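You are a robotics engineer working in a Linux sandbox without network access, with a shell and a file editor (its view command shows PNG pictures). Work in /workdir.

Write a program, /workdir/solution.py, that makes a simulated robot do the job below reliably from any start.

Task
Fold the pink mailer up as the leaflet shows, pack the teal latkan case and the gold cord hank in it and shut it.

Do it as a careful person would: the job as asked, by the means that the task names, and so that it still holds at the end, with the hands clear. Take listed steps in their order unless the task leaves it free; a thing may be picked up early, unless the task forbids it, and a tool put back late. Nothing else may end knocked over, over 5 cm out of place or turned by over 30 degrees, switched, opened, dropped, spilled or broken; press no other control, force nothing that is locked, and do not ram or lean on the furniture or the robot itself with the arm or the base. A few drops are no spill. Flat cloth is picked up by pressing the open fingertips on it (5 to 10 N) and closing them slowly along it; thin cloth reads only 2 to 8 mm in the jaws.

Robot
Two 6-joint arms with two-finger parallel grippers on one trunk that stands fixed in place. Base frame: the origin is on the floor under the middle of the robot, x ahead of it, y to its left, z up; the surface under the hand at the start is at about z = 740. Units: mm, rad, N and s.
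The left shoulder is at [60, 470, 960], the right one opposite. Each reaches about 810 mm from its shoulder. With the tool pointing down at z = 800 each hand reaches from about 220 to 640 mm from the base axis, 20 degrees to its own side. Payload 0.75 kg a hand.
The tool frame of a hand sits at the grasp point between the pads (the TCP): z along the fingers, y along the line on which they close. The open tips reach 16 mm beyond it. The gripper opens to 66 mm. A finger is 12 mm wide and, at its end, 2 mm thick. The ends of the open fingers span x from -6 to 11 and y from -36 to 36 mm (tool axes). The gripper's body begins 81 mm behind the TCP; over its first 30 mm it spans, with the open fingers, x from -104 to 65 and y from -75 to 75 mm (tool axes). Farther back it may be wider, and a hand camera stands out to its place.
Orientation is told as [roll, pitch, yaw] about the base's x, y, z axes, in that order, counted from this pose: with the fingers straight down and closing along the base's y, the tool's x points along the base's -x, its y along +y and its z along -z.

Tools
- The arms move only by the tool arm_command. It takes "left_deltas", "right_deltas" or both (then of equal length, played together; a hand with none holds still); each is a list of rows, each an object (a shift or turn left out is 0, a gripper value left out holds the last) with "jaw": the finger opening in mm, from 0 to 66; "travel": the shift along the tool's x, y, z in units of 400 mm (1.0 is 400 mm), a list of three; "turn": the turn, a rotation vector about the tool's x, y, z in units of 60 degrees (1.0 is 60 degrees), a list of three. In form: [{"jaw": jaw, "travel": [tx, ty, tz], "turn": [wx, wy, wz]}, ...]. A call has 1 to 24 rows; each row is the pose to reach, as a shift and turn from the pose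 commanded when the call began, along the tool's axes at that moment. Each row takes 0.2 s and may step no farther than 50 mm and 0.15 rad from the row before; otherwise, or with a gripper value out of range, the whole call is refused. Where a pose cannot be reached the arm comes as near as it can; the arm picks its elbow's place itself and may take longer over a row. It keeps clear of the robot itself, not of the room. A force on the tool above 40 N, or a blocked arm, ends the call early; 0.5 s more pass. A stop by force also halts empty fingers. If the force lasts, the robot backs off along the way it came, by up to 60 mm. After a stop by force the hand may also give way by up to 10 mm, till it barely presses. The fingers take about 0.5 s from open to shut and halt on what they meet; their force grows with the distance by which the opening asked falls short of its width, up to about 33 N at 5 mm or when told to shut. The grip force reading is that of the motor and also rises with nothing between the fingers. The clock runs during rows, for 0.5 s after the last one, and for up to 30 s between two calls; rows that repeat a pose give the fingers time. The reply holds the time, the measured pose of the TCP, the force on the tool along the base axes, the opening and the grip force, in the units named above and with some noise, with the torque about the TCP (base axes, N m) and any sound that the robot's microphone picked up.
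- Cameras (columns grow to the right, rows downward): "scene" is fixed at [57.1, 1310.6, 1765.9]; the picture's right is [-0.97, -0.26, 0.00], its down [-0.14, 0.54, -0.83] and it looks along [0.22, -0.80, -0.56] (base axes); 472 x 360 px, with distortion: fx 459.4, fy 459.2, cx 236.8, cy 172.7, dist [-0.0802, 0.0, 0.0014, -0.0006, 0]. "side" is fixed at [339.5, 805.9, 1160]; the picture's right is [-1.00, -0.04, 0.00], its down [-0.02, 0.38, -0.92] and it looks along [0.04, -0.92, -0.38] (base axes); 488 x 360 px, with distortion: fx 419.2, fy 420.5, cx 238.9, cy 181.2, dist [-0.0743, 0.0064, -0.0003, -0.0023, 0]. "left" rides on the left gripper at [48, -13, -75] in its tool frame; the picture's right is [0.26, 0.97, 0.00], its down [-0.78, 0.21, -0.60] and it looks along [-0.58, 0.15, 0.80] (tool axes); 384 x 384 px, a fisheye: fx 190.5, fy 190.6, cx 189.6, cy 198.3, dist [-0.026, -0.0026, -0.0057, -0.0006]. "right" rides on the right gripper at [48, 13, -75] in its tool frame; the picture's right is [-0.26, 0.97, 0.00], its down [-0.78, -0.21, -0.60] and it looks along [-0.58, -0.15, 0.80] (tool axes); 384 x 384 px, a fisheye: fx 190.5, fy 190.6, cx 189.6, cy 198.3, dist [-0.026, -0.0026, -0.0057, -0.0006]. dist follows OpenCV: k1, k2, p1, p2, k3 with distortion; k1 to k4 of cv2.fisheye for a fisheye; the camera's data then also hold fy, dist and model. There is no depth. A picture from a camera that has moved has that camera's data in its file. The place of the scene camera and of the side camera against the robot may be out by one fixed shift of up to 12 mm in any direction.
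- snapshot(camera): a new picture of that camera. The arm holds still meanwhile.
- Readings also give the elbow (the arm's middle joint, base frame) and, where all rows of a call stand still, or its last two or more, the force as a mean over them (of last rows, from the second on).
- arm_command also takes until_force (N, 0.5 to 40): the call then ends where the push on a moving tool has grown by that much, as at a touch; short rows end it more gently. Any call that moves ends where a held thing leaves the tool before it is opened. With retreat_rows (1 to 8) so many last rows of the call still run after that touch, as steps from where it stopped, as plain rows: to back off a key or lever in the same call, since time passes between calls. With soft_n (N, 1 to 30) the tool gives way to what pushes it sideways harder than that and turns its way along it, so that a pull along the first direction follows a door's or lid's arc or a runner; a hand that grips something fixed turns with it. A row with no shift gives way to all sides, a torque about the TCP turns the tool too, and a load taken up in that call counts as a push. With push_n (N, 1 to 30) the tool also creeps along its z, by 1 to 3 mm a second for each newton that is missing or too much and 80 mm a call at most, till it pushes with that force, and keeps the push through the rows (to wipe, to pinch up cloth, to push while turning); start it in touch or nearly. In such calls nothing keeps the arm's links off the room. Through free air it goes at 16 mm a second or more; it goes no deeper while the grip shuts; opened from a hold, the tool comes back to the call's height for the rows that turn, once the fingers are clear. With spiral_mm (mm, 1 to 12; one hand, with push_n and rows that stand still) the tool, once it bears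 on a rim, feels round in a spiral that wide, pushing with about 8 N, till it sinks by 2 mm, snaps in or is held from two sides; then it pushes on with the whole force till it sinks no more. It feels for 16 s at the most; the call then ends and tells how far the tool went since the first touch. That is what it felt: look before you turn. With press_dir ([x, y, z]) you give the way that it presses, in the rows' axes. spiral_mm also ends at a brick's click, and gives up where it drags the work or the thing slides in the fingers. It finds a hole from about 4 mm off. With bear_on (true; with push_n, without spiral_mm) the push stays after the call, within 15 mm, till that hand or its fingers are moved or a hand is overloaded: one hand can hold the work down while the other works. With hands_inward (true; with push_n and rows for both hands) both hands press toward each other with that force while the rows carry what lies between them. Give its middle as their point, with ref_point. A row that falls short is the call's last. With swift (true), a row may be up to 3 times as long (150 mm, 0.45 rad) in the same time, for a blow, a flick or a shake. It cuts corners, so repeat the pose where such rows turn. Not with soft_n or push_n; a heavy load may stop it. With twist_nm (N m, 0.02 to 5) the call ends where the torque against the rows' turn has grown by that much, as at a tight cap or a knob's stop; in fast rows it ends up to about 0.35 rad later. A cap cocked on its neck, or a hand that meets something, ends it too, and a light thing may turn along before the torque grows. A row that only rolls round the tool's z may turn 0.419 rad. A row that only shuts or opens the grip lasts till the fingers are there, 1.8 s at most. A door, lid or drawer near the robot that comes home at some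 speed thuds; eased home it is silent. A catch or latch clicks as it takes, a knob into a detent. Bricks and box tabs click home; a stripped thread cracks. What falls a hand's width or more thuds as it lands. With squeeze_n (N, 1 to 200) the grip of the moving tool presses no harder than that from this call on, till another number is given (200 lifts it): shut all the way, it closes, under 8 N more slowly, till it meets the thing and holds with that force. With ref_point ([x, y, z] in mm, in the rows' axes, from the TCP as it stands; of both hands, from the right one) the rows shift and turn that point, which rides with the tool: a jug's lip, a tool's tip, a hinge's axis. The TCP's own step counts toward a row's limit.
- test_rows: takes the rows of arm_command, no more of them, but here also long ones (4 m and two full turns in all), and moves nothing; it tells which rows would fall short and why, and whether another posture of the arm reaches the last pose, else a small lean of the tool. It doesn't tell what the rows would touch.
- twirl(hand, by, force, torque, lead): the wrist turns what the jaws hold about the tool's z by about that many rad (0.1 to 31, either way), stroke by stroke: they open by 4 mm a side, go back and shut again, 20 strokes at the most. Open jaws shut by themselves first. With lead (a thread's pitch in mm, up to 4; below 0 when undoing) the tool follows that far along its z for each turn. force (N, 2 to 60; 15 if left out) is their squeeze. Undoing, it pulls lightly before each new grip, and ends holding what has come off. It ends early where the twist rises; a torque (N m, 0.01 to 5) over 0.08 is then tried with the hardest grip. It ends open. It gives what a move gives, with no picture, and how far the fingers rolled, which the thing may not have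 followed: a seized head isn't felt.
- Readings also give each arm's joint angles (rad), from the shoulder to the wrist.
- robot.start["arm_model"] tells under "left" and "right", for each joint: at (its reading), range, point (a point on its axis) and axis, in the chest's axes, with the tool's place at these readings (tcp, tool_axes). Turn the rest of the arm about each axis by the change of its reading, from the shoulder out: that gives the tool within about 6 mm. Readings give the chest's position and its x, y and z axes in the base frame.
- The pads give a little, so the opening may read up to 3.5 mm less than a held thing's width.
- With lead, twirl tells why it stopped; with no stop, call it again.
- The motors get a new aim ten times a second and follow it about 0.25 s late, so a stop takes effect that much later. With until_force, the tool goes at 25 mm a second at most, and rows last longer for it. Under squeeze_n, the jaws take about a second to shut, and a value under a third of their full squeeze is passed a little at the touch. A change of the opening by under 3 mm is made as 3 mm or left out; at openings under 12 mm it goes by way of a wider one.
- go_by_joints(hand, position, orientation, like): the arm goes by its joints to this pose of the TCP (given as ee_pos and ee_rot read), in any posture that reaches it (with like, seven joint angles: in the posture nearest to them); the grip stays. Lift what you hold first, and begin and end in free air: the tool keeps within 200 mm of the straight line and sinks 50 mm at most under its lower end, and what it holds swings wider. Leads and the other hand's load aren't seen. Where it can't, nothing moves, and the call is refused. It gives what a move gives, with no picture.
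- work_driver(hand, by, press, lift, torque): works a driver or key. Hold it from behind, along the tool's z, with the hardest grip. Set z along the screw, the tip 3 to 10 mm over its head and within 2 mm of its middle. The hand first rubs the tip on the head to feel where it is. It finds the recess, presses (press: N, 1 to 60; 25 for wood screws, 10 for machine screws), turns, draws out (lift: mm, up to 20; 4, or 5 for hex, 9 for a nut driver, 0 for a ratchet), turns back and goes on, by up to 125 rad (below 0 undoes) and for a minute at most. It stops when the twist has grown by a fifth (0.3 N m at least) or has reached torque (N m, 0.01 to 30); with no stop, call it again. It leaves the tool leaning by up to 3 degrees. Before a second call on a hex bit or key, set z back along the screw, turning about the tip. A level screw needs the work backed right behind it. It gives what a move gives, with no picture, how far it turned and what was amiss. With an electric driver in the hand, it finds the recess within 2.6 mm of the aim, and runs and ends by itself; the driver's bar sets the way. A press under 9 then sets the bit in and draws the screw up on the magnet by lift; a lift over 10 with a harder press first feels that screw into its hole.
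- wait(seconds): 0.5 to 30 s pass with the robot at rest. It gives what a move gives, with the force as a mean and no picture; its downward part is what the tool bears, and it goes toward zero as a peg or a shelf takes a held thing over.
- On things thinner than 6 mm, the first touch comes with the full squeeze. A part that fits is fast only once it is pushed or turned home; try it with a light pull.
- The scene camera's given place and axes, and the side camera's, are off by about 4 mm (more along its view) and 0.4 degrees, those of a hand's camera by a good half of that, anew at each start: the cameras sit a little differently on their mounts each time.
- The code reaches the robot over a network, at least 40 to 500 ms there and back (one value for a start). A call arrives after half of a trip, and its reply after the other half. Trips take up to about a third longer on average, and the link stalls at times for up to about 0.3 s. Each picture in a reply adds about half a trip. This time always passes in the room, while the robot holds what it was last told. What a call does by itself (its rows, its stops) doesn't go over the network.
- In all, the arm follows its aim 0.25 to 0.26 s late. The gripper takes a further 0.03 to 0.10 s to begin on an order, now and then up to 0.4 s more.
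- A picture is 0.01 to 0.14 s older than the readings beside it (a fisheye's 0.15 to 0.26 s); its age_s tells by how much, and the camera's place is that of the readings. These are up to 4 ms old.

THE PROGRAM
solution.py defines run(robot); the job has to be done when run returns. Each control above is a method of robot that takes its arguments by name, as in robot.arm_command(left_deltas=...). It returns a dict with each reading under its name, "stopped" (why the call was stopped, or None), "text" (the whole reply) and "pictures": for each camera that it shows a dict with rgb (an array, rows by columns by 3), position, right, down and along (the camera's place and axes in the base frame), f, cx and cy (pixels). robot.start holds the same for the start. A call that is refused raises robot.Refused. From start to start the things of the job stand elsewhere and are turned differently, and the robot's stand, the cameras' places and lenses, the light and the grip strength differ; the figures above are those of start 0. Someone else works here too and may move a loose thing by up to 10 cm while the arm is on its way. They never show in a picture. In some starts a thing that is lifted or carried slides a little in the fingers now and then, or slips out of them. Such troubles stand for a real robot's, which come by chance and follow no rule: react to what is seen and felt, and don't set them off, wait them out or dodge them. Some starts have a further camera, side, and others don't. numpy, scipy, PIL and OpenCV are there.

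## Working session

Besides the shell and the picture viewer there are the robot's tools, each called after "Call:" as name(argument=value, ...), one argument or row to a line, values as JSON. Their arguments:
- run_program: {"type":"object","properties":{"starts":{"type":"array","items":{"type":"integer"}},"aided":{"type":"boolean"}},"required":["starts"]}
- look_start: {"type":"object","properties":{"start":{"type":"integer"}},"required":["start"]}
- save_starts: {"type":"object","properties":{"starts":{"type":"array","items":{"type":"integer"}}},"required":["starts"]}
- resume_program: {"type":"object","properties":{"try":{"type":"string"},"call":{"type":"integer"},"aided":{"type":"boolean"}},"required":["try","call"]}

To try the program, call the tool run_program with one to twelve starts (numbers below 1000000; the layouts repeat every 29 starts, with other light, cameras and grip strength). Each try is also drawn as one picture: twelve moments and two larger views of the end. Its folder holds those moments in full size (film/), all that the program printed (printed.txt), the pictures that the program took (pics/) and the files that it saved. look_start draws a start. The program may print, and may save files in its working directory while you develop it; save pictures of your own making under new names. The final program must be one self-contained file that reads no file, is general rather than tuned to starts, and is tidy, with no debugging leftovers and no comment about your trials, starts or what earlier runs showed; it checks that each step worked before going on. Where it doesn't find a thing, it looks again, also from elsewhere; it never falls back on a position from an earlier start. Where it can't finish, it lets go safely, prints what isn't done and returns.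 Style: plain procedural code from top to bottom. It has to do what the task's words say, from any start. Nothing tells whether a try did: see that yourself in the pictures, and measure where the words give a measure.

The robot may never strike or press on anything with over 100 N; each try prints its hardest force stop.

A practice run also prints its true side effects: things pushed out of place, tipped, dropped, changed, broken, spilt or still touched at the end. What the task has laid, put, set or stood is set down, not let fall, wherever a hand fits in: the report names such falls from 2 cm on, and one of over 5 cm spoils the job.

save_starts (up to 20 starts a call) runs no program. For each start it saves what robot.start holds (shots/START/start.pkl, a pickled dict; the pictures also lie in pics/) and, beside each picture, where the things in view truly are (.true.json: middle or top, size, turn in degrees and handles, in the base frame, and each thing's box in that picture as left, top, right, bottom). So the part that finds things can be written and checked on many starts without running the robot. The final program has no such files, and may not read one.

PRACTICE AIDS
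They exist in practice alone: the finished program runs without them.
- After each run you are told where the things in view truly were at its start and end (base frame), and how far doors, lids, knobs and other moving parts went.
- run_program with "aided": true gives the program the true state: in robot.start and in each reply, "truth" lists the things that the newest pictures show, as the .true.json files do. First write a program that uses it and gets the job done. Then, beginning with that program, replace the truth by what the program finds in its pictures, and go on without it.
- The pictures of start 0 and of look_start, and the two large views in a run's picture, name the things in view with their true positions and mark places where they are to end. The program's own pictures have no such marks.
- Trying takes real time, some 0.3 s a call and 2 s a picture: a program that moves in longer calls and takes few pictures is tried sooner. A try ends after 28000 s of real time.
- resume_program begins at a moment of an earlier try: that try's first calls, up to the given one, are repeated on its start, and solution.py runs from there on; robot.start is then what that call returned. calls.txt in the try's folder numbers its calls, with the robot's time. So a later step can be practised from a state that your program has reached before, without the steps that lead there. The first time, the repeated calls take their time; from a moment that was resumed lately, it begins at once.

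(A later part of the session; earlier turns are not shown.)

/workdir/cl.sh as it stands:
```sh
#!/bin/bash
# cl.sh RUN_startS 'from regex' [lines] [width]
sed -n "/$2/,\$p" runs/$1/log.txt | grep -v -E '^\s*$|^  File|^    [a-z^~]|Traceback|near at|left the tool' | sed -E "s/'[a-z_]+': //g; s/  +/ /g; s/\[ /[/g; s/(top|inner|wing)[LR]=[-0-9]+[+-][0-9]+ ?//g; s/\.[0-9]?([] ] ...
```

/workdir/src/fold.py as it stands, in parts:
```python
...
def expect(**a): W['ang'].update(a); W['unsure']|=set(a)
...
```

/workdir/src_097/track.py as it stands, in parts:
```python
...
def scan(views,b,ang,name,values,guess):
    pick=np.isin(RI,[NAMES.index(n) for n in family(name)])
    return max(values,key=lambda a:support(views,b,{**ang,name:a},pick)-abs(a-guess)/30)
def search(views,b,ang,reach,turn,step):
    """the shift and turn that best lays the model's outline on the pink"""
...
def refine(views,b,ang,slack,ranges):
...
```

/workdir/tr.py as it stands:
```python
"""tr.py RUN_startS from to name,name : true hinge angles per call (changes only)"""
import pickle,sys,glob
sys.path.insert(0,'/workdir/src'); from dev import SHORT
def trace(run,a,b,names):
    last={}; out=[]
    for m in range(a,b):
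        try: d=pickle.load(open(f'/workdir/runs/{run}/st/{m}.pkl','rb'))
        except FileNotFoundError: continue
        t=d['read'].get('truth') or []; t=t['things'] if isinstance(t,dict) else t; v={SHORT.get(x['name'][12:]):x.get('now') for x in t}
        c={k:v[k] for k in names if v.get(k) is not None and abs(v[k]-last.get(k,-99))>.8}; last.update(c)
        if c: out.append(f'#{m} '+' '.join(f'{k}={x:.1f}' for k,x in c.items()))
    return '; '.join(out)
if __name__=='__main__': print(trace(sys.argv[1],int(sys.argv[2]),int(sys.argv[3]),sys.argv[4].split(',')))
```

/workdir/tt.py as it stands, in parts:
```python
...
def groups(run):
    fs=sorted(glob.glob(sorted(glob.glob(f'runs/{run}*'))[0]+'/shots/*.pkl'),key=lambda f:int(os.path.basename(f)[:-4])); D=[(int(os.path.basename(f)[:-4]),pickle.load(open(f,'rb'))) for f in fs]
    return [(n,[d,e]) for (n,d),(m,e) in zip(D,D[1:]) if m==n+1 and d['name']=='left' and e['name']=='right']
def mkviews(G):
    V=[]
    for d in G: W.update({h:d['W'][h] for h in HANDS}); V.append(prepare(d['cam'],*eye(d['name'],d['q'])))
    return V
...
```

Call:
resume_program(
  try="097_start3",
  call=661,
  aided=true,
)

```text
start 3: the program ran to its end; ended at 1440 s after 31 calls; force stops 1, the hardest at 40 N; side effects: none; picture: runs/098_start3/film.png
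truly, at the start (base frame, mm): pink mailer middle [346.0, -70.0, 741.0], turned -112.0 degrees; teal latkan case middle [324.0, 218.0, 749.0], turned 84.0 degrees; pink mailer inside top [350.0, -71.0, 743.0], turned -112.0 degrees; gold cord hank middle [282.0, -408.0, 748.0], turned 111.0 degrees; pink mailer left front ear middle [309.0, 69.0, 741.0], turned to -0.0 degrees (shut 90.0, open 0.0); pink mailer left outer wall middle [393.0, 46.0, 741.0], turned to -0.0 degrees (shut 90.0, open 0.0); pink mailer left wall top middle [406.0, 79.0, 741.0], turned to 0.0 degrees (shut 90.0, open 0.0); pink mailer left inner wall middle [419.0, 110.0, 741.0], turned to 0.0 degrees (shut 90.0, open 0.0); pink mailer front wall middle [265.0, -37.0, 741.0], turned to 0.0 degrees (shut 90.0, open 0.0); pink mailer left back ear middle [470.0, 5.0, 741.0], turned to 0.0 degrees (shut 90.0, open 0.0); pink mailer back wall middle [428.0, -103.0, 741.0], turned to -0.0 degrees (shut 90.0, open 0.0); pink mailer right back ear middle [384.0, -209.0, 741.0], turned to 0.0 degrees (shut 90.0, open 0.0); pink mailer right outer wall middle [300.0, -186.0, 741.0], turned to -0.0 degrees (shut 90.0, open 0.0); pink mailer right wall top middle [287.0, -218.0, 741.0], turned to 0.0 degrees (shut 90.0, open 0.0); pink mailer right inner wall middle [274.0, -250.0, 741.0], turned to 0.0 degrees (shut 90.0, open 0.0); pink mailer left lid wing middle [548.0, -37.0, 741.0], turned to 0.0 degrees (shut 90.0, open 0.0)
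truly, at the end (base frame, mm): pink mailer middle [365.0, -4.0, 741.0], turned -93.0 degrees; teal latkan case middle [393.0, -2.0, 752.0], turned -2.0 degrees; pink mailer inside top [369.0, -4.0, 743.0], turned -93.0 degrees; gold cord hank middle [389.0, -8.0, 769.0], turned 177.0 degrees; pink mailer lid middle [366.0, -4.0, 805.0], turned to 88.8 degrees (shut 90.0, open 0.0); pink mailer back wall middle [421.0, -7.0, 773.0], turned to 91.0 degrees (shut 90.0, open 0.0); pink mailer left wall top middle [369.0, 86.0, 804.0], turned to 93.3 degrees (shut 90.0, open 0.0); pink mailer left lid wing middle [369.0, 77.0, 781.0], turned to 90.6 degrees (shut 90.0, open 0.0); pink mailer left back ear middle [400.0, 84.0, 771.0], turned to 89.5 degrees (shut 90.0, open 0.0); pink mailer left inner wall middle [369.0, 82.0, 773.0], turned to 86.9 degrees (shut 90.0, open 0.0); pink mailer left outer wall middle [369.0, 89.0, 773.0], turned to 89.6 degrees (shut 90.0, open 0.0); pink mailer tuck flap middle [311.0, -2.0, 777.0], turned to 90.8 degrees (shut 90.0, open 0.0); pink mailer front wall middle [308.0, -2.0, 773.0], turned to 89.3 degrees (shut 90.0, open 0.0); pink mailer left front ear middle [338.0, 87.0, 772.0], turned to 89.5 degrees (shut 90.0, open 0.0); pink mailer right wall top middle [361.0, -94.0, 804.0], turned to 90.7 degrees (shut 90.0, open 0.0); pink mailer right lid wing middle [362.0, -86.0, 781.0], turned to 91.0 degrees (shut 90.0, open 0.0)
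truly, parts that move: pink mailer left front ear turns from 90 (shut) to 0 (open) degrees: -0 at the start, -57.5 to 165.1 on the way, 89.5 at the end; pink mailer left outer wall turns from 90 (shut) to 0 (open) degrees: -0 at the start, -0.2 to 90.4 on the way, 89.6 at the end; pink mailer left wall top turns from 90 (shut) to 0 (open) degrees: 0 at the start, -1.5 to 124.1 on the way, 93.3 at the end; pink mailer left inner wall turns from 90 (shut) to 0 (open) degrees: 0 at the start, -2.2 to 111.1 on the way, 86.9 at the end; pink mailer front wall turns from 90 (shut) to 0 (open) degrees: 0 at the start, 0 to 154.6 on the way, 89.3 at the end; pink mailer left back ear turns from 90 (shut) to 0 (open) degrees: 0 at the start, 0 to 172 on the way, 89.5 at the end; pink mailer back wall turns from 90 (shut) to 0 (open) degrees: -0 at the start, -0 to 91.2 on the way, 91 at the end; pink mailer right back ear turns from 90 (shut) to 0 (open) degrees: 0 at the start, 0 to 172 on the way, 89.5 at the end
DONE 692 2 132
```

```bash
cd /workdir; ./cl.sh 098_start3 'see' 50 170; grep -E "^    (as|pressed|off|later)" runs/098_start3/log.txt; grep STOPPED runs/098_start3/log.txt
```

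```text
 see#664 fit 0.88 [2 -1 0] lid*=3-2 tuck*=126-1
#665 lid: l tip[6 37 133] e[2 1 -1] F[8 -6 3] j35 r tip[-24 -87 54] e[0 0 0] F[2 1 18] j8 box(372,4,0.0) lid=31 topR=91 tuck=133 
#667 rim: r tip[-34 -90 65] e[1 1 -0] F[3 4 21 ] j0 box(367,3,-2.0) innerR=89 lid=34 tuck=132 
 see#670 fit 0.88 [-0 -3 0] lid*=34-0 tuck*=132-3
r 81.50627587520643 a0 36.48154514628445
#672 lid: l tip[-19 36 97 ] e[-0 1 2] F[-1 3 10] j33 r tip[-24 -87 66] e[1 1 0] F[2 2 23] j0 box(367,2,-2.0) front=91 lid=67 tuck=133 
#673 opened: l tip[-17 37 89] e[3 2 -1] F[-0 3 1] j60 box(367,2,-1.0) front=89 lid=71 tuck=103 
#674 press: l tip[-25 36 63] e[-0 1 -2] F[0 -0 17 ] j59 r tip[-25 -88 65] e[0 0 -0] F[5 8 19] j0 box(366,2,-1.0) lid=91 tuck=88 
#680 press: l tip[-36 10 61] e[-2 0 -3] F[-0 -2 15] j0 box(363,-1,-3.0) back=91 
#683 press: l tip[-47 10 61] e[-3 0 -4] F[3 -6 28] j0 box(363,-2,-3.0) 
#686 press: l tip[-33 12 62 ] e[0 2 -3] F[-0 -0 18] j0 box(363,-2,-3.0) 
#690 press: l tip[19 12 63] e[-0 2 -2 ] F[2 -5 23] j0 box(365,-4,-3.0) 
DONE 692 2 132
    as is {'lid': 91.0, 'tuck': 88.6, 'back': 89.4, 'front': 89.2}
    pressed 14 0 -34 {'lid': 91.2, 'tuck': 88.4, 'back': 91.2, 'front': 89.2}
    off {'lid': 91.2, 'tuck': 88.4, 'back': 91.2, 'front': 89.2}
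    later {'lid': 91.2, 'tuck': 88.4, 'back': 91.2, 'front': 89.2}
    pressed 22 0 -44 {'lid': 91.3, 'tuck': 88.3, 'back': 91.2, 'front': 89.2}
    off {'lid': 91.2, 'tuck': 88.4, 'back': 91.2, 'front': 89.2}
    later {'lid': 91.2, 'tuck': 88.4, 'back': 91.2, 'front': 89.2}
    pressed 14 20 -34 {'lid': 91.3, 'tuck': 88.3, 'back': 91.2, 'front': 89.2}
    off {'lid': 89.3, 'tuck': 90.3, 'back': 91.0, 'front': 89.3}
    later {'lid': 89.3, 'tuck': 90.3, 'back': 91.0, 'front': 89.3}
    pressed 14 0 20 {'lid': 91.4, 'tuck': 88.2, 'back': 91.0, 'front': 89.3}
    off {'lid': 88.8, 'tuck': 90.8, 'back': 91.0, 'front': 89.3}
    later {'lid': 88.8, 'tuck': 90.8, 'back': 91.0, 'front': 89.3}
STOPPED stopped in row 15 (left hand): the held thing left the tool; the comma
```

```bash
cd /workdir
cat tt2.py; grep -hE "see#.*\[ ?-?[4-9]\." runs/097_*/log.txt runs/096_*/log.txt | cut -c1-140 | head -30; grep -h "packed?" runs/09[5-7]_*/log.txt | sed -E 's/ +/ /g' | awk '{printf "%s | ",$0}' | sed 's/packed? //g' | cut -c1-2600
```

```text
from tt import *
def one(run,n,unsure,over={},show=True):
    G=dict(groups(run))[n]; V=mkviews(G); d=G[1]; a0={**d['est'],**unsure}
    b,a,fit=track(V,d['box'],a0,unsure); tr={**dict.fromkeys(HINGES,0.),**d['ang'],**over}; bt=np.r_[d['tbox']+d['W']['delta'],d['box'][3]]
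    print(run,n,f'fit {fit:.2f}',{k:(round(a[k]),round(tr[k])) for k in unsure}); return V,b,a,bt,tr
if __name__=='__main__':
    V,b,a,bt,tr=one('094_start0',169,{'front':86},{'front':85,'fearL':0,'fearR':0})
    pick=np.isin(RI,[NAMES.index(n) for n in family('front')])
    print([(x,round(support(V,b,{**a,'front':x},pick))) for x in range(70,112,3)])
    save('v/m.png',np.vstack([draw(V,b,a),draw(V,bt,tr)]))
  see#408 fit 0.86 [ 4.6  1.1 -0.1] topR=78+6 innerR=101-7 innerL=90+4 topL=89-6
  see#82 fit 1.01 [-4.   2.3 -0.1] 
  see#312 fit 0.90 [ 4.  -0.2 -0.7] outerL*=90-2 back*=89+3 topR=64+14 innerR=16-11
  see#343 fit 0.92 [4.5 1.4 0. ] topL=93-8 innerL=88+7 outerR*=90+1
  see#372 fit 0.87 [6.1 0.9 0.3] topL=93-8 innerL=88+7 back=89+4
  see#386 fit 0.87 [ 5.8 -1.3  0.1] topL=88-5
  see#541 fit 0.87 [4.6 0.  0.4] topL=93-9 innerL=87+7 outerR*=90+0
  see#587 fit 0.90 [ 4. -2. -0.] topL=93-8 innerL=87+8 topR=88-4
  see#653 fit 0.86 [ 6.6 -0.8  0.6] topL=93-10 innerL=87+7 back=89+5 topR=90-6 innerR=90+4 wingL=91+5 tuck=55-4
  see#377 fit 0.90 [ 4.5 -0.1 -0.1] outerR*=90+2 topL=94-10 innerL=86+8
  see#398 fit 0.82 [ 6.7 -0.1  0. ] topL=94-10 innerL=86+8
  see#390 fit 0.85 [ 5.3 -0.1 -0.4] topL=89-5
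  see#525 fit 0.88 [5.1 0.4 0.6] topL=88-4 outerR*=90-2
  see#565 fit 0.97 [ 4.   0.6 -0.1] topL=88-4
  see#357 fit 0.89 [ 4.9 -0.4 -0.3] outerR*=90-0 topR=91-6 innerR=90+5 topL=90-6 innerL=90+4
  see#376 fit 0.91 [ 4.3 -0.2 -0.1] 
[[ 0.9 11.6 351.1] | [[ 0. 19.6 2.2] | [[ 0.6 -16.2 -319.1] | [[ 0.3 24.5 3.7] | [[ 0.5 -36. 310.7] | [[ 0.1 22.6 5.8] | [[ 0.5 -16.4 -366.3] | [[ 0.3 25. 4.2] | [[ 3.6 74.8 355.3] | [[ 0.2 19.8 2.5] | [[ 0.6 43.1 -307.3] | [[ 0.2 21.8 -3.4] | [[ 1.2 22.7 360.2] | [[ 0.1 24.1 -1.4] | [[ 0.4 9.4 -314.6] | [[ 0.3 23. 4.5] | [[ 0.7 15.2 322.6] | [[ 0.1 25.1 3.2] | [[ 0.5 12.2 -282.7] | [[ 0.3 24.5 -1. ] | [[ 1.1 10.9 364.9] | [[ 0.1 23.3 -4.1] | [[ 0.6 -17.1 -302.7] | [[ 0.3 22.5 2.9] | [[ 0.7 60.4 349. ] | [[ 0.1 25.2 -5.1] | [[ 0.7 -16.7 -305.8] | [[ 0.3 19.1 2.1] | [[ 0.6 -23.1 312.5] | [[ 0.1 21.1 5.7] | [[ 0.4 106. -332.3] | [[ 0.3 24.2 0.3] | [[ 0.4 -25.6 305. ] | [[ 0.1 27.9 5.5] | [[ 0.5 0.7 -372.2] | [[ 0.3 17.8 -0.6] | [[ 2.3 9.2 383.8] | [[ 0.1 22.6 -1.8] | [[ 0.7 -18.9 -306.3] | [[ 0.2 27.3 4.2] | [[ 0.6 -42. 310.4] | [[ 0.1 27.4 8. ] | [[ 0.2 33.3 -403. ] | [[ 0.4 21.3 -2.7] | [[ 0.8 144.6 -524.5] | [[ 0.1 22.9 -2.1] | [[ 0.5 31.9 -295.8] | [[ 0.3 20.8 -0.5] | [[ 3.1 -74.8 320.2] | [[ 0.2 22. 1.9] | [[ 0.8 54.4 -301.7] | [[ 0.3 21.8 3.9] | [[ 2.1 76.2 352.8] | [[ 0.1 21. 2.1] | [[ 0.7 0.2 -306. ] | [[ 0.2 21.9 2.3] | [[ 0.6 -39.9 311.3] | [[ 4.2 23.2 53.9] | [[ 0.6 69.8 -311.9] | [[ 1.2 19.8 -3.6] | [[ 1.5 124.2 492. ] | [[ 0.2 24.8 4.9] | [[ 1.4 -51.6 -342.3] | [[ 0.3 22.1 2.1] | [[ 0.7 -17. 345.1] | [[ 0.2 21.5 6.6] | [[ 0.8 43.8 -296.1] | [[ 0.3 27.1 7.7] | [[ 2.3 74. 301.5] | [[ 0.2 17.7 5.5] | [[ 0.6 34.4 -273.5] | [[ 0.3 24.6 -2.5] | [[ 0.6 -38.5 302. ] | [[ 0.2 27.1 7.3] | [] | [[ 0.3 19.7 -4. ] | [[ 0.5 113.1 525.1] | [[ 0.2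 21.4 10.4] | [[ 0.5 -35.8 -311.5] | [[ 0.4 28.8 5.5] | [[ 0.6 -45.3 318.3] | [[ 0.2 24. 5.3] | [[ 0.3 32.2 -393.1] | [[ 0.3 23.9 -0.1] | 
```

```bash
cd /workdir && cat tt.py | head -24; cat > tt4.py <<'EOF'
from tt import *
import track as TR, glob
from multiprocessing import Pool
FORMED=dict(front=89.3,back=89.4,**{k+s:v for s in 'LR' for k,v in dict(outer=89.6,top=89,inner=91,fear=89.5,bear=89.5).items()})
def trk(views,b,ang,expect,fixed):
    ang={**ang,**expect,**fixed}; slack={n:.3 if n in fixed else 12 if n in expect else 3 if abs(ang[n])>6 else .7 for n in HINGES}
    b=search(views,b,ang,24,24/130,6); b,_,fit=refine(views,b,ang,slack,(8,5))
    for n in list(expect)*(1+(len(expect)>1)): ang[n]=scan(views,b,ang,n,range(0,94 if n in ('back','lid','outerL','outerR') else 150,3),expect[n])
    return refine(views,b,ang,slack,(5,3,2,2))
def f(run):
    out=[]
    for n,G in groups(run):
        d=G[-1]
        if d['tbox'] is None or d['est']['outerR']<85 or d['est']['outerL']<85 or abs(d['ang'].get('outerR',0)-90)>3 or d['est']['lid']>60 or 'look' in d['tag']: continue
        V=mkviews(G); un={k:d['est'][k] for k in HINGES if k in d['unsure'] and k not in FORMED}; bt=d['tbox']+d['W']['delta']; row=[]
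        for fx in ({},FORMED):
            b,a,fit=trk(V,d['box'],d['est'],un,fx); row+=[*(b[:3]-bt)*[1,1,57.3],fit]
        out.append([n]+row)
    return run,np.array(out)
if __name__=='__main__':
    for run,o in Pool(6).map(f,[f'097_start{s}' for s in (3,4,18,19,14,15)]):
        print(run,'n',len(o),'mean',o[:,1:].mean(0).round(1),'max',np.abs(o[:,1:]).max(0).round(1)); print('   x:',o[:,1].round().astype(int),o[:,5].round().astype(int))
EOF
python3 tt4.py
```

```text
import sys,glob,pickle,os,time; sys.path.insert(0,'src')
from dev import *
from track import *
from util import save,up
def groups(run):
    fs=sorted(glob.glob(sorted(glob.glob(f'runs/{run}*'))[0]+'/shots/*.pkl'),key=lambda f:int(os.path.basename(f)[:-4])); D=[(int(os.path.basename(f)[:-4]),pickle.load(open(f,'rb'))) for f in fs]
    return [(n,[d,e]) for (n,d),(m,e) in zip(D,D[1:]) if m==n+1 and d['name']=='left' and e['name']=='right']
def mkviews(G):
    V=[]
    for d in G: W.update({h:d['W'][h] for h in HANDS}); V.append(prepare(d['cam'],*eye(d['name'],d['q'])))
    return V
def draw(V,b,ang,k=2):
    ims=[]
    for v in V:
        im=up(v['cam']['rgb'],k); X,w,I,o=edges(v,b,*stack(ang))
        if len(X):
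            for q,oo in zip(pixels(v,b,X,w)[0],o): cv2.circle(im,tuple(np.round((q+.5)*k-.5).astype(int).tolist()),1,(0,0,255) if oo else (0,255,0),-1)
        ims.append(im[:int(300*k)])
    return np.hstack(ims)
if __name__=='__main__':
    rng=np.random.default_rng(0); want=sys.argv[2].split(',') if len(sys.argv)>2 else None; ims=[]; prev={}
    for n,G in groups(sys.argv[1]):
        tr={h:G[1]['ang'].get(h,0.) for h in HINGES}; ch=[h for h in HINGES if abs(tr[h]-prev.get(h,tr[h]))>8]; prev=tr
        if want and str(n) not in want: continue
097_start3 n 14 mean [ 1.9 -0.3  0.1  0.9  0.7 -0.2  0.1  0.9] max [6.6 2.6 0.6 1.  3.5 3.2 0.8 1. ]
   x: [ 5  2  3  4  1 -1  0  3  0  1  0  7  2  0] [ 3  2  1  2  0 -1  0  1  0  0 -1  0  2  0]
097_start4 n 14 mean [ 1.1  0.6  0.1  0.9 -0.   0.9  0.1  0.9] max [6.7 6.4 0.7 1.  2.8 6.5 0.9 1. ]
   x: [ 4  7  1  0  1  0  0  1 -1 -1 -1  4  3 -2] [ 3  0  1 -1  0 -1  0  0 -1 -2 -2  2  3 -2]
097_start18 n 13 mean [1.2 0.4 0.6 0.9 0.2 0.8 0.7 0.9] max [6.1 3.7 1.3 1.  3.9 3.7 1.4 1. ]
   x: [ 5  6  1  1  0 -1  2  1 -1  0  0  1  1] [ 3  4  1  0 -1 -1 -1  0 -1  0 -1  1  0]
097_start19 n 13 mean [ 1.4 -0.9  0.2  1.   0.9 -1.1  0.3  1. ] max [5.8 2.6 0.7 1.1 4.7 2.8 0.7 1. ]
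   x: [ 1  6  2  2  2  1  1  2  0  2  1  0 -1] [ 0  5  3  1  1  0  1  0 -1  0  1  1 -1]
097_start14 n 14 mean [ 0.  -0.6 -0.   1.  -0.7 -0.7 -0.   1. ] max [2.8 1.6 0.6 1.1 2.6 1.5 0.6 1.1]
   x: [ 2  2  1  0 -1 -2 -2  1 -1  1 -1 -1  3 -2] [ 0  1  0 -1 -1 -2 -2  0 -2  0 -1 -1  3 -2]
097_start15 n 14 mean [ 0.7 -0.1 -0.   1.   0.2 -0.3  0.   1. ] max [1.8 2.9 0.6 1.1 1.2 2.7 0.7 1.1]
   x: [ 0  2  2  2  2  0  1  0  0  1 -1  0  1  1] [ 0  1  1  1  1  0 -1 -1 -1  0 -1  0  1  0]
```

```bash
cd /workdir && for s in 3 4; do ./cl.sh 097_start$s 'STAGE the front wall is not up 0' 13 170; done; ./cl.sh 097_start9 'STAGE the front wall is not up 0' 20 150; python3 tr.py 097_start3 100 420 fearL; python3 tr.py 097_start17 100 320 fearR
```

```text
STAGE the front wall is not up 0
#175 hold: r tip[12 -38 3] e[-5 -0 1 ] F[0 -2 29] j0 box(394,2,-6.7) 
#177 sweep: l tip[-118 42 1] e[-9 0 -1] F[-14 15 12] j66 r tip[12 -39 3 ] e[-4 -1 0] F[0 -4 28] j0 box(394,2,-6.7) front=7 
STOPPED stopped in row 3 (right hand): the force on the tool passed its limit 
TROUBLE the front wall is not up stopped in row 3 (right hand): the force on the tool passed its limit at 40 N (the readings are from after the stop); the commanded pose 
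 see#187 fit 0.98 [-0 0 0] front*=7+1
STAGE the front wall is not up 1
#189 pulled: l tip[-2 106 2] e[2 1 0] F[8 -6 9] j0 r tip[-1 -106 3 ] e[3 -2 0] F[1 -5 16] j0 box(388,2,-4.0) front=9 
 see#194 fit 0.97 [0 -0 -0] 
#196 hold: r tip[13 -37 2] e[-3 0 0 ] F[8 4 26 ] j0 box(387,4,-4.2) 
#198 sweep: l tip[-119 43 1] e[-10 1 -1] F[-11 9 6] j66 r tip[13 -36 3] e[-3 0 0] F[7 4 25] j0 box(387,4,-4.2) front=6 
#199 sweep: l tip[-56 45 38] e[2 3 -3] F[-7 0 1] j46 r tip[18 -42 3] e[0 -5 0] F[6 -1 29] j0 box(398,-1,-9.6) front=72 lid=0 
#200 sweep: l tip[-22 44 21] e[1 2 -3] F[-9 7 11] j31 r tip[18 -42 3] e[0 -5 0] F[7 -2 29] j0 box(398,-1,-9.6) front=134 
STAGE the front wall is not up 0
#169 hold: r tip[12 -39 1] e[-4 -2 -1] F[2 -2 26] j0 box(394,-1,-5.2) 
#171 sweep: l tip[-117 41 2] e[-9 -1 -0] F[-12 10 8] j66 r tip[13 -39 2] e[-3 -2 -0] F[2 -2 27] j0 box(394,-1,-5.2) front=9 
STOPPED stopped in row 7 (right hand): the force on the tool passed its limit 
TROUBLE the front wall is not up stopped in row 7 (right hand): the force on the tool passed its limit at 40 N (the readings are from after the stop); the commanded pose 
 see#181 fit 1.00 [-0 0 0] front*=9+5
STAGE the front wall is not up 1
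#183 pulled: l tip[-2 105 3] e[2 0 1] F[7 -5 10] j0 r tip[-3 -106 2] e[1 -1 0] F[-2 -7 18] j0 box(391,1,-3.8) front=13 
 see#188 fit 0.89 [-0 -0 0] 
#190 hold: r tip[13 -38 2] e[-3 -1 -0] F[3 -0 23] j0 box(390,2,-3.8) 
#192 sweep: l tip[-115 41 2] e[-7 -0 -0] F[-8 7 9] j66 r tip[13 -39 2] e[-3 -1 0] F[2 -1 28 ] j0 box(390,2,-3.8) 
#193 sweep: l tip[-57 41 41] e[0 -0 -0] F[-7 3 2] j46 r tip[14 -39 2] e[-2 -2 -0] F[4 -0 29] j0 box(392,2,-4.0) front=87 
#194 sweep: l tip[-23 41 27] e[-0 -0 2] F[-11 8 16] j30 r tip[14 -40 1] e[-2 -2 -1 ] F[6 0 25] j0 box(392,2,-4.6) fearL=-13 fearR=-13 front=142 
STAGE the front wall is not up 0
#169 hold: r tip[13 -37 2] e[-3 0 -0] F[7 2 28] j0 box(396,1,-6.3) 
#171 sweep: l tip[-118 41 2] e[-9 0 -1 ] F[-12 9 7 ] j66 r tip[14 -37 2] e[-2 0 -0] F[6 1 23] j0 box(396,1,-6.5) front=5 
#172 sweep: l tip[-55 42 40] e[3 0 -1] F[-6 3 -0] j46 r tip[17 -41 1] e[-0 -4 -0] F[6 -2 28] j0 box(409,-3,-12.5) front=72 
#173 sweep: l tip[-21 42 24] e[2 0 -0] F[-5 3 8] j30 r tip[17 -41 2 ] e[-0 -3 -0] F[7 -1 26] j0 box(409,-3,-12.5) front=130 
#174 held: l tip[-19 42 23] e[4 -0 -2 ] F[-6 3 10] j31 box(409,-3,-12.7) fearL=-1 fearR=-1 front=135 
 see#181 fit 0.95 [-1 -1 0] front*=135-53
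STAGE the front wall is not up 1
#183 pulled: l tip[0 106 4] e[5 1 2] F[9 -4 8] j0 r tip[-5 -105 2] e[-0 -0 0] F[4 3 13] j0 box(394,1,-7.1) back=40 front=80 
 see#188 fit 0.90 [-1 -1 0] 
#190 hold: r tip[14 -36 2] e[-2 0 -0] F[7 3 24] j0 box(393,-0,-6.5) 
#192 sweep: l tip[-59 44 44] e[7 1 3] F[-3 3 1] j54 r tip[13 -37 2] e[-3 0 -0] F[6 2 25] j0 box(392,-0,-6.5) front=88 
#193 sweep: l tip[-50 43 45] e[7 1 3] F[-5 3 0] j46 r tip[14 -36 2] e[-2 0 -0] F[7 3 25] j0 box(392,-0,-6.5) front=101 
#194 sweep: l tip[-20 44 27] e[2 2 2] F[-9 9 15] j30 r tip[14 -37 2] e[-2 0 -0] F[5 3 26] j0 box(393,-0,-6.7) fearL=-26 fearR=-26 front=147 
#195 held: l tip[-18 44 24] e[4 1 -0] F[-6 4 9] j29 box(393,-0,-6.7) fearL=-50 fearR=-50 front=152 
 see#202 fit 0.90 [-1 -0 0] fearR=-26+26 front*=152-49 fearL=-26+27
STAGE a front ear is not folded 0
#204 pulled: l tip[6 123 4] e[6 3 2] F[8 -2 9 ] j0 r tip[-2 -118 1] e[-2 2 -0] F[-6 -1 15] j0 box(388,1,-4.0) fearL=-26 fearR=-26 front=91 
 see#209 fit 0.75 [-0 -0 0] fearR=-26+26 front=91+9 fearL=-26+27
#211 hold: r tip[-22 -29 2] e[-2 0 -0 ] F[2 2 20 ] j0 box(388,1,-3.4) 
#107 fearL=0.0; #201 fearL=-3.3; #202 fearL=-1.2; #221 fearL=-28.3; #222 fearL=-57.5; #223 fearL=-31.3; #233 fearL=69.8; #234 fearL=73.1; #235 fearL=165.1; #236 fearL=162.6; #237 fearL=94.7
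#109 fearR=0.0; #163 fearR=-9.9; #164 fearR=-25.9; #165 fearR=-11.6; #196 fearR=102.4; #197 fearR=103.3; #198 fearR=147.1; #200 fearR=88.1; #259 fearR=89.1; #263 fearR=88.0
```

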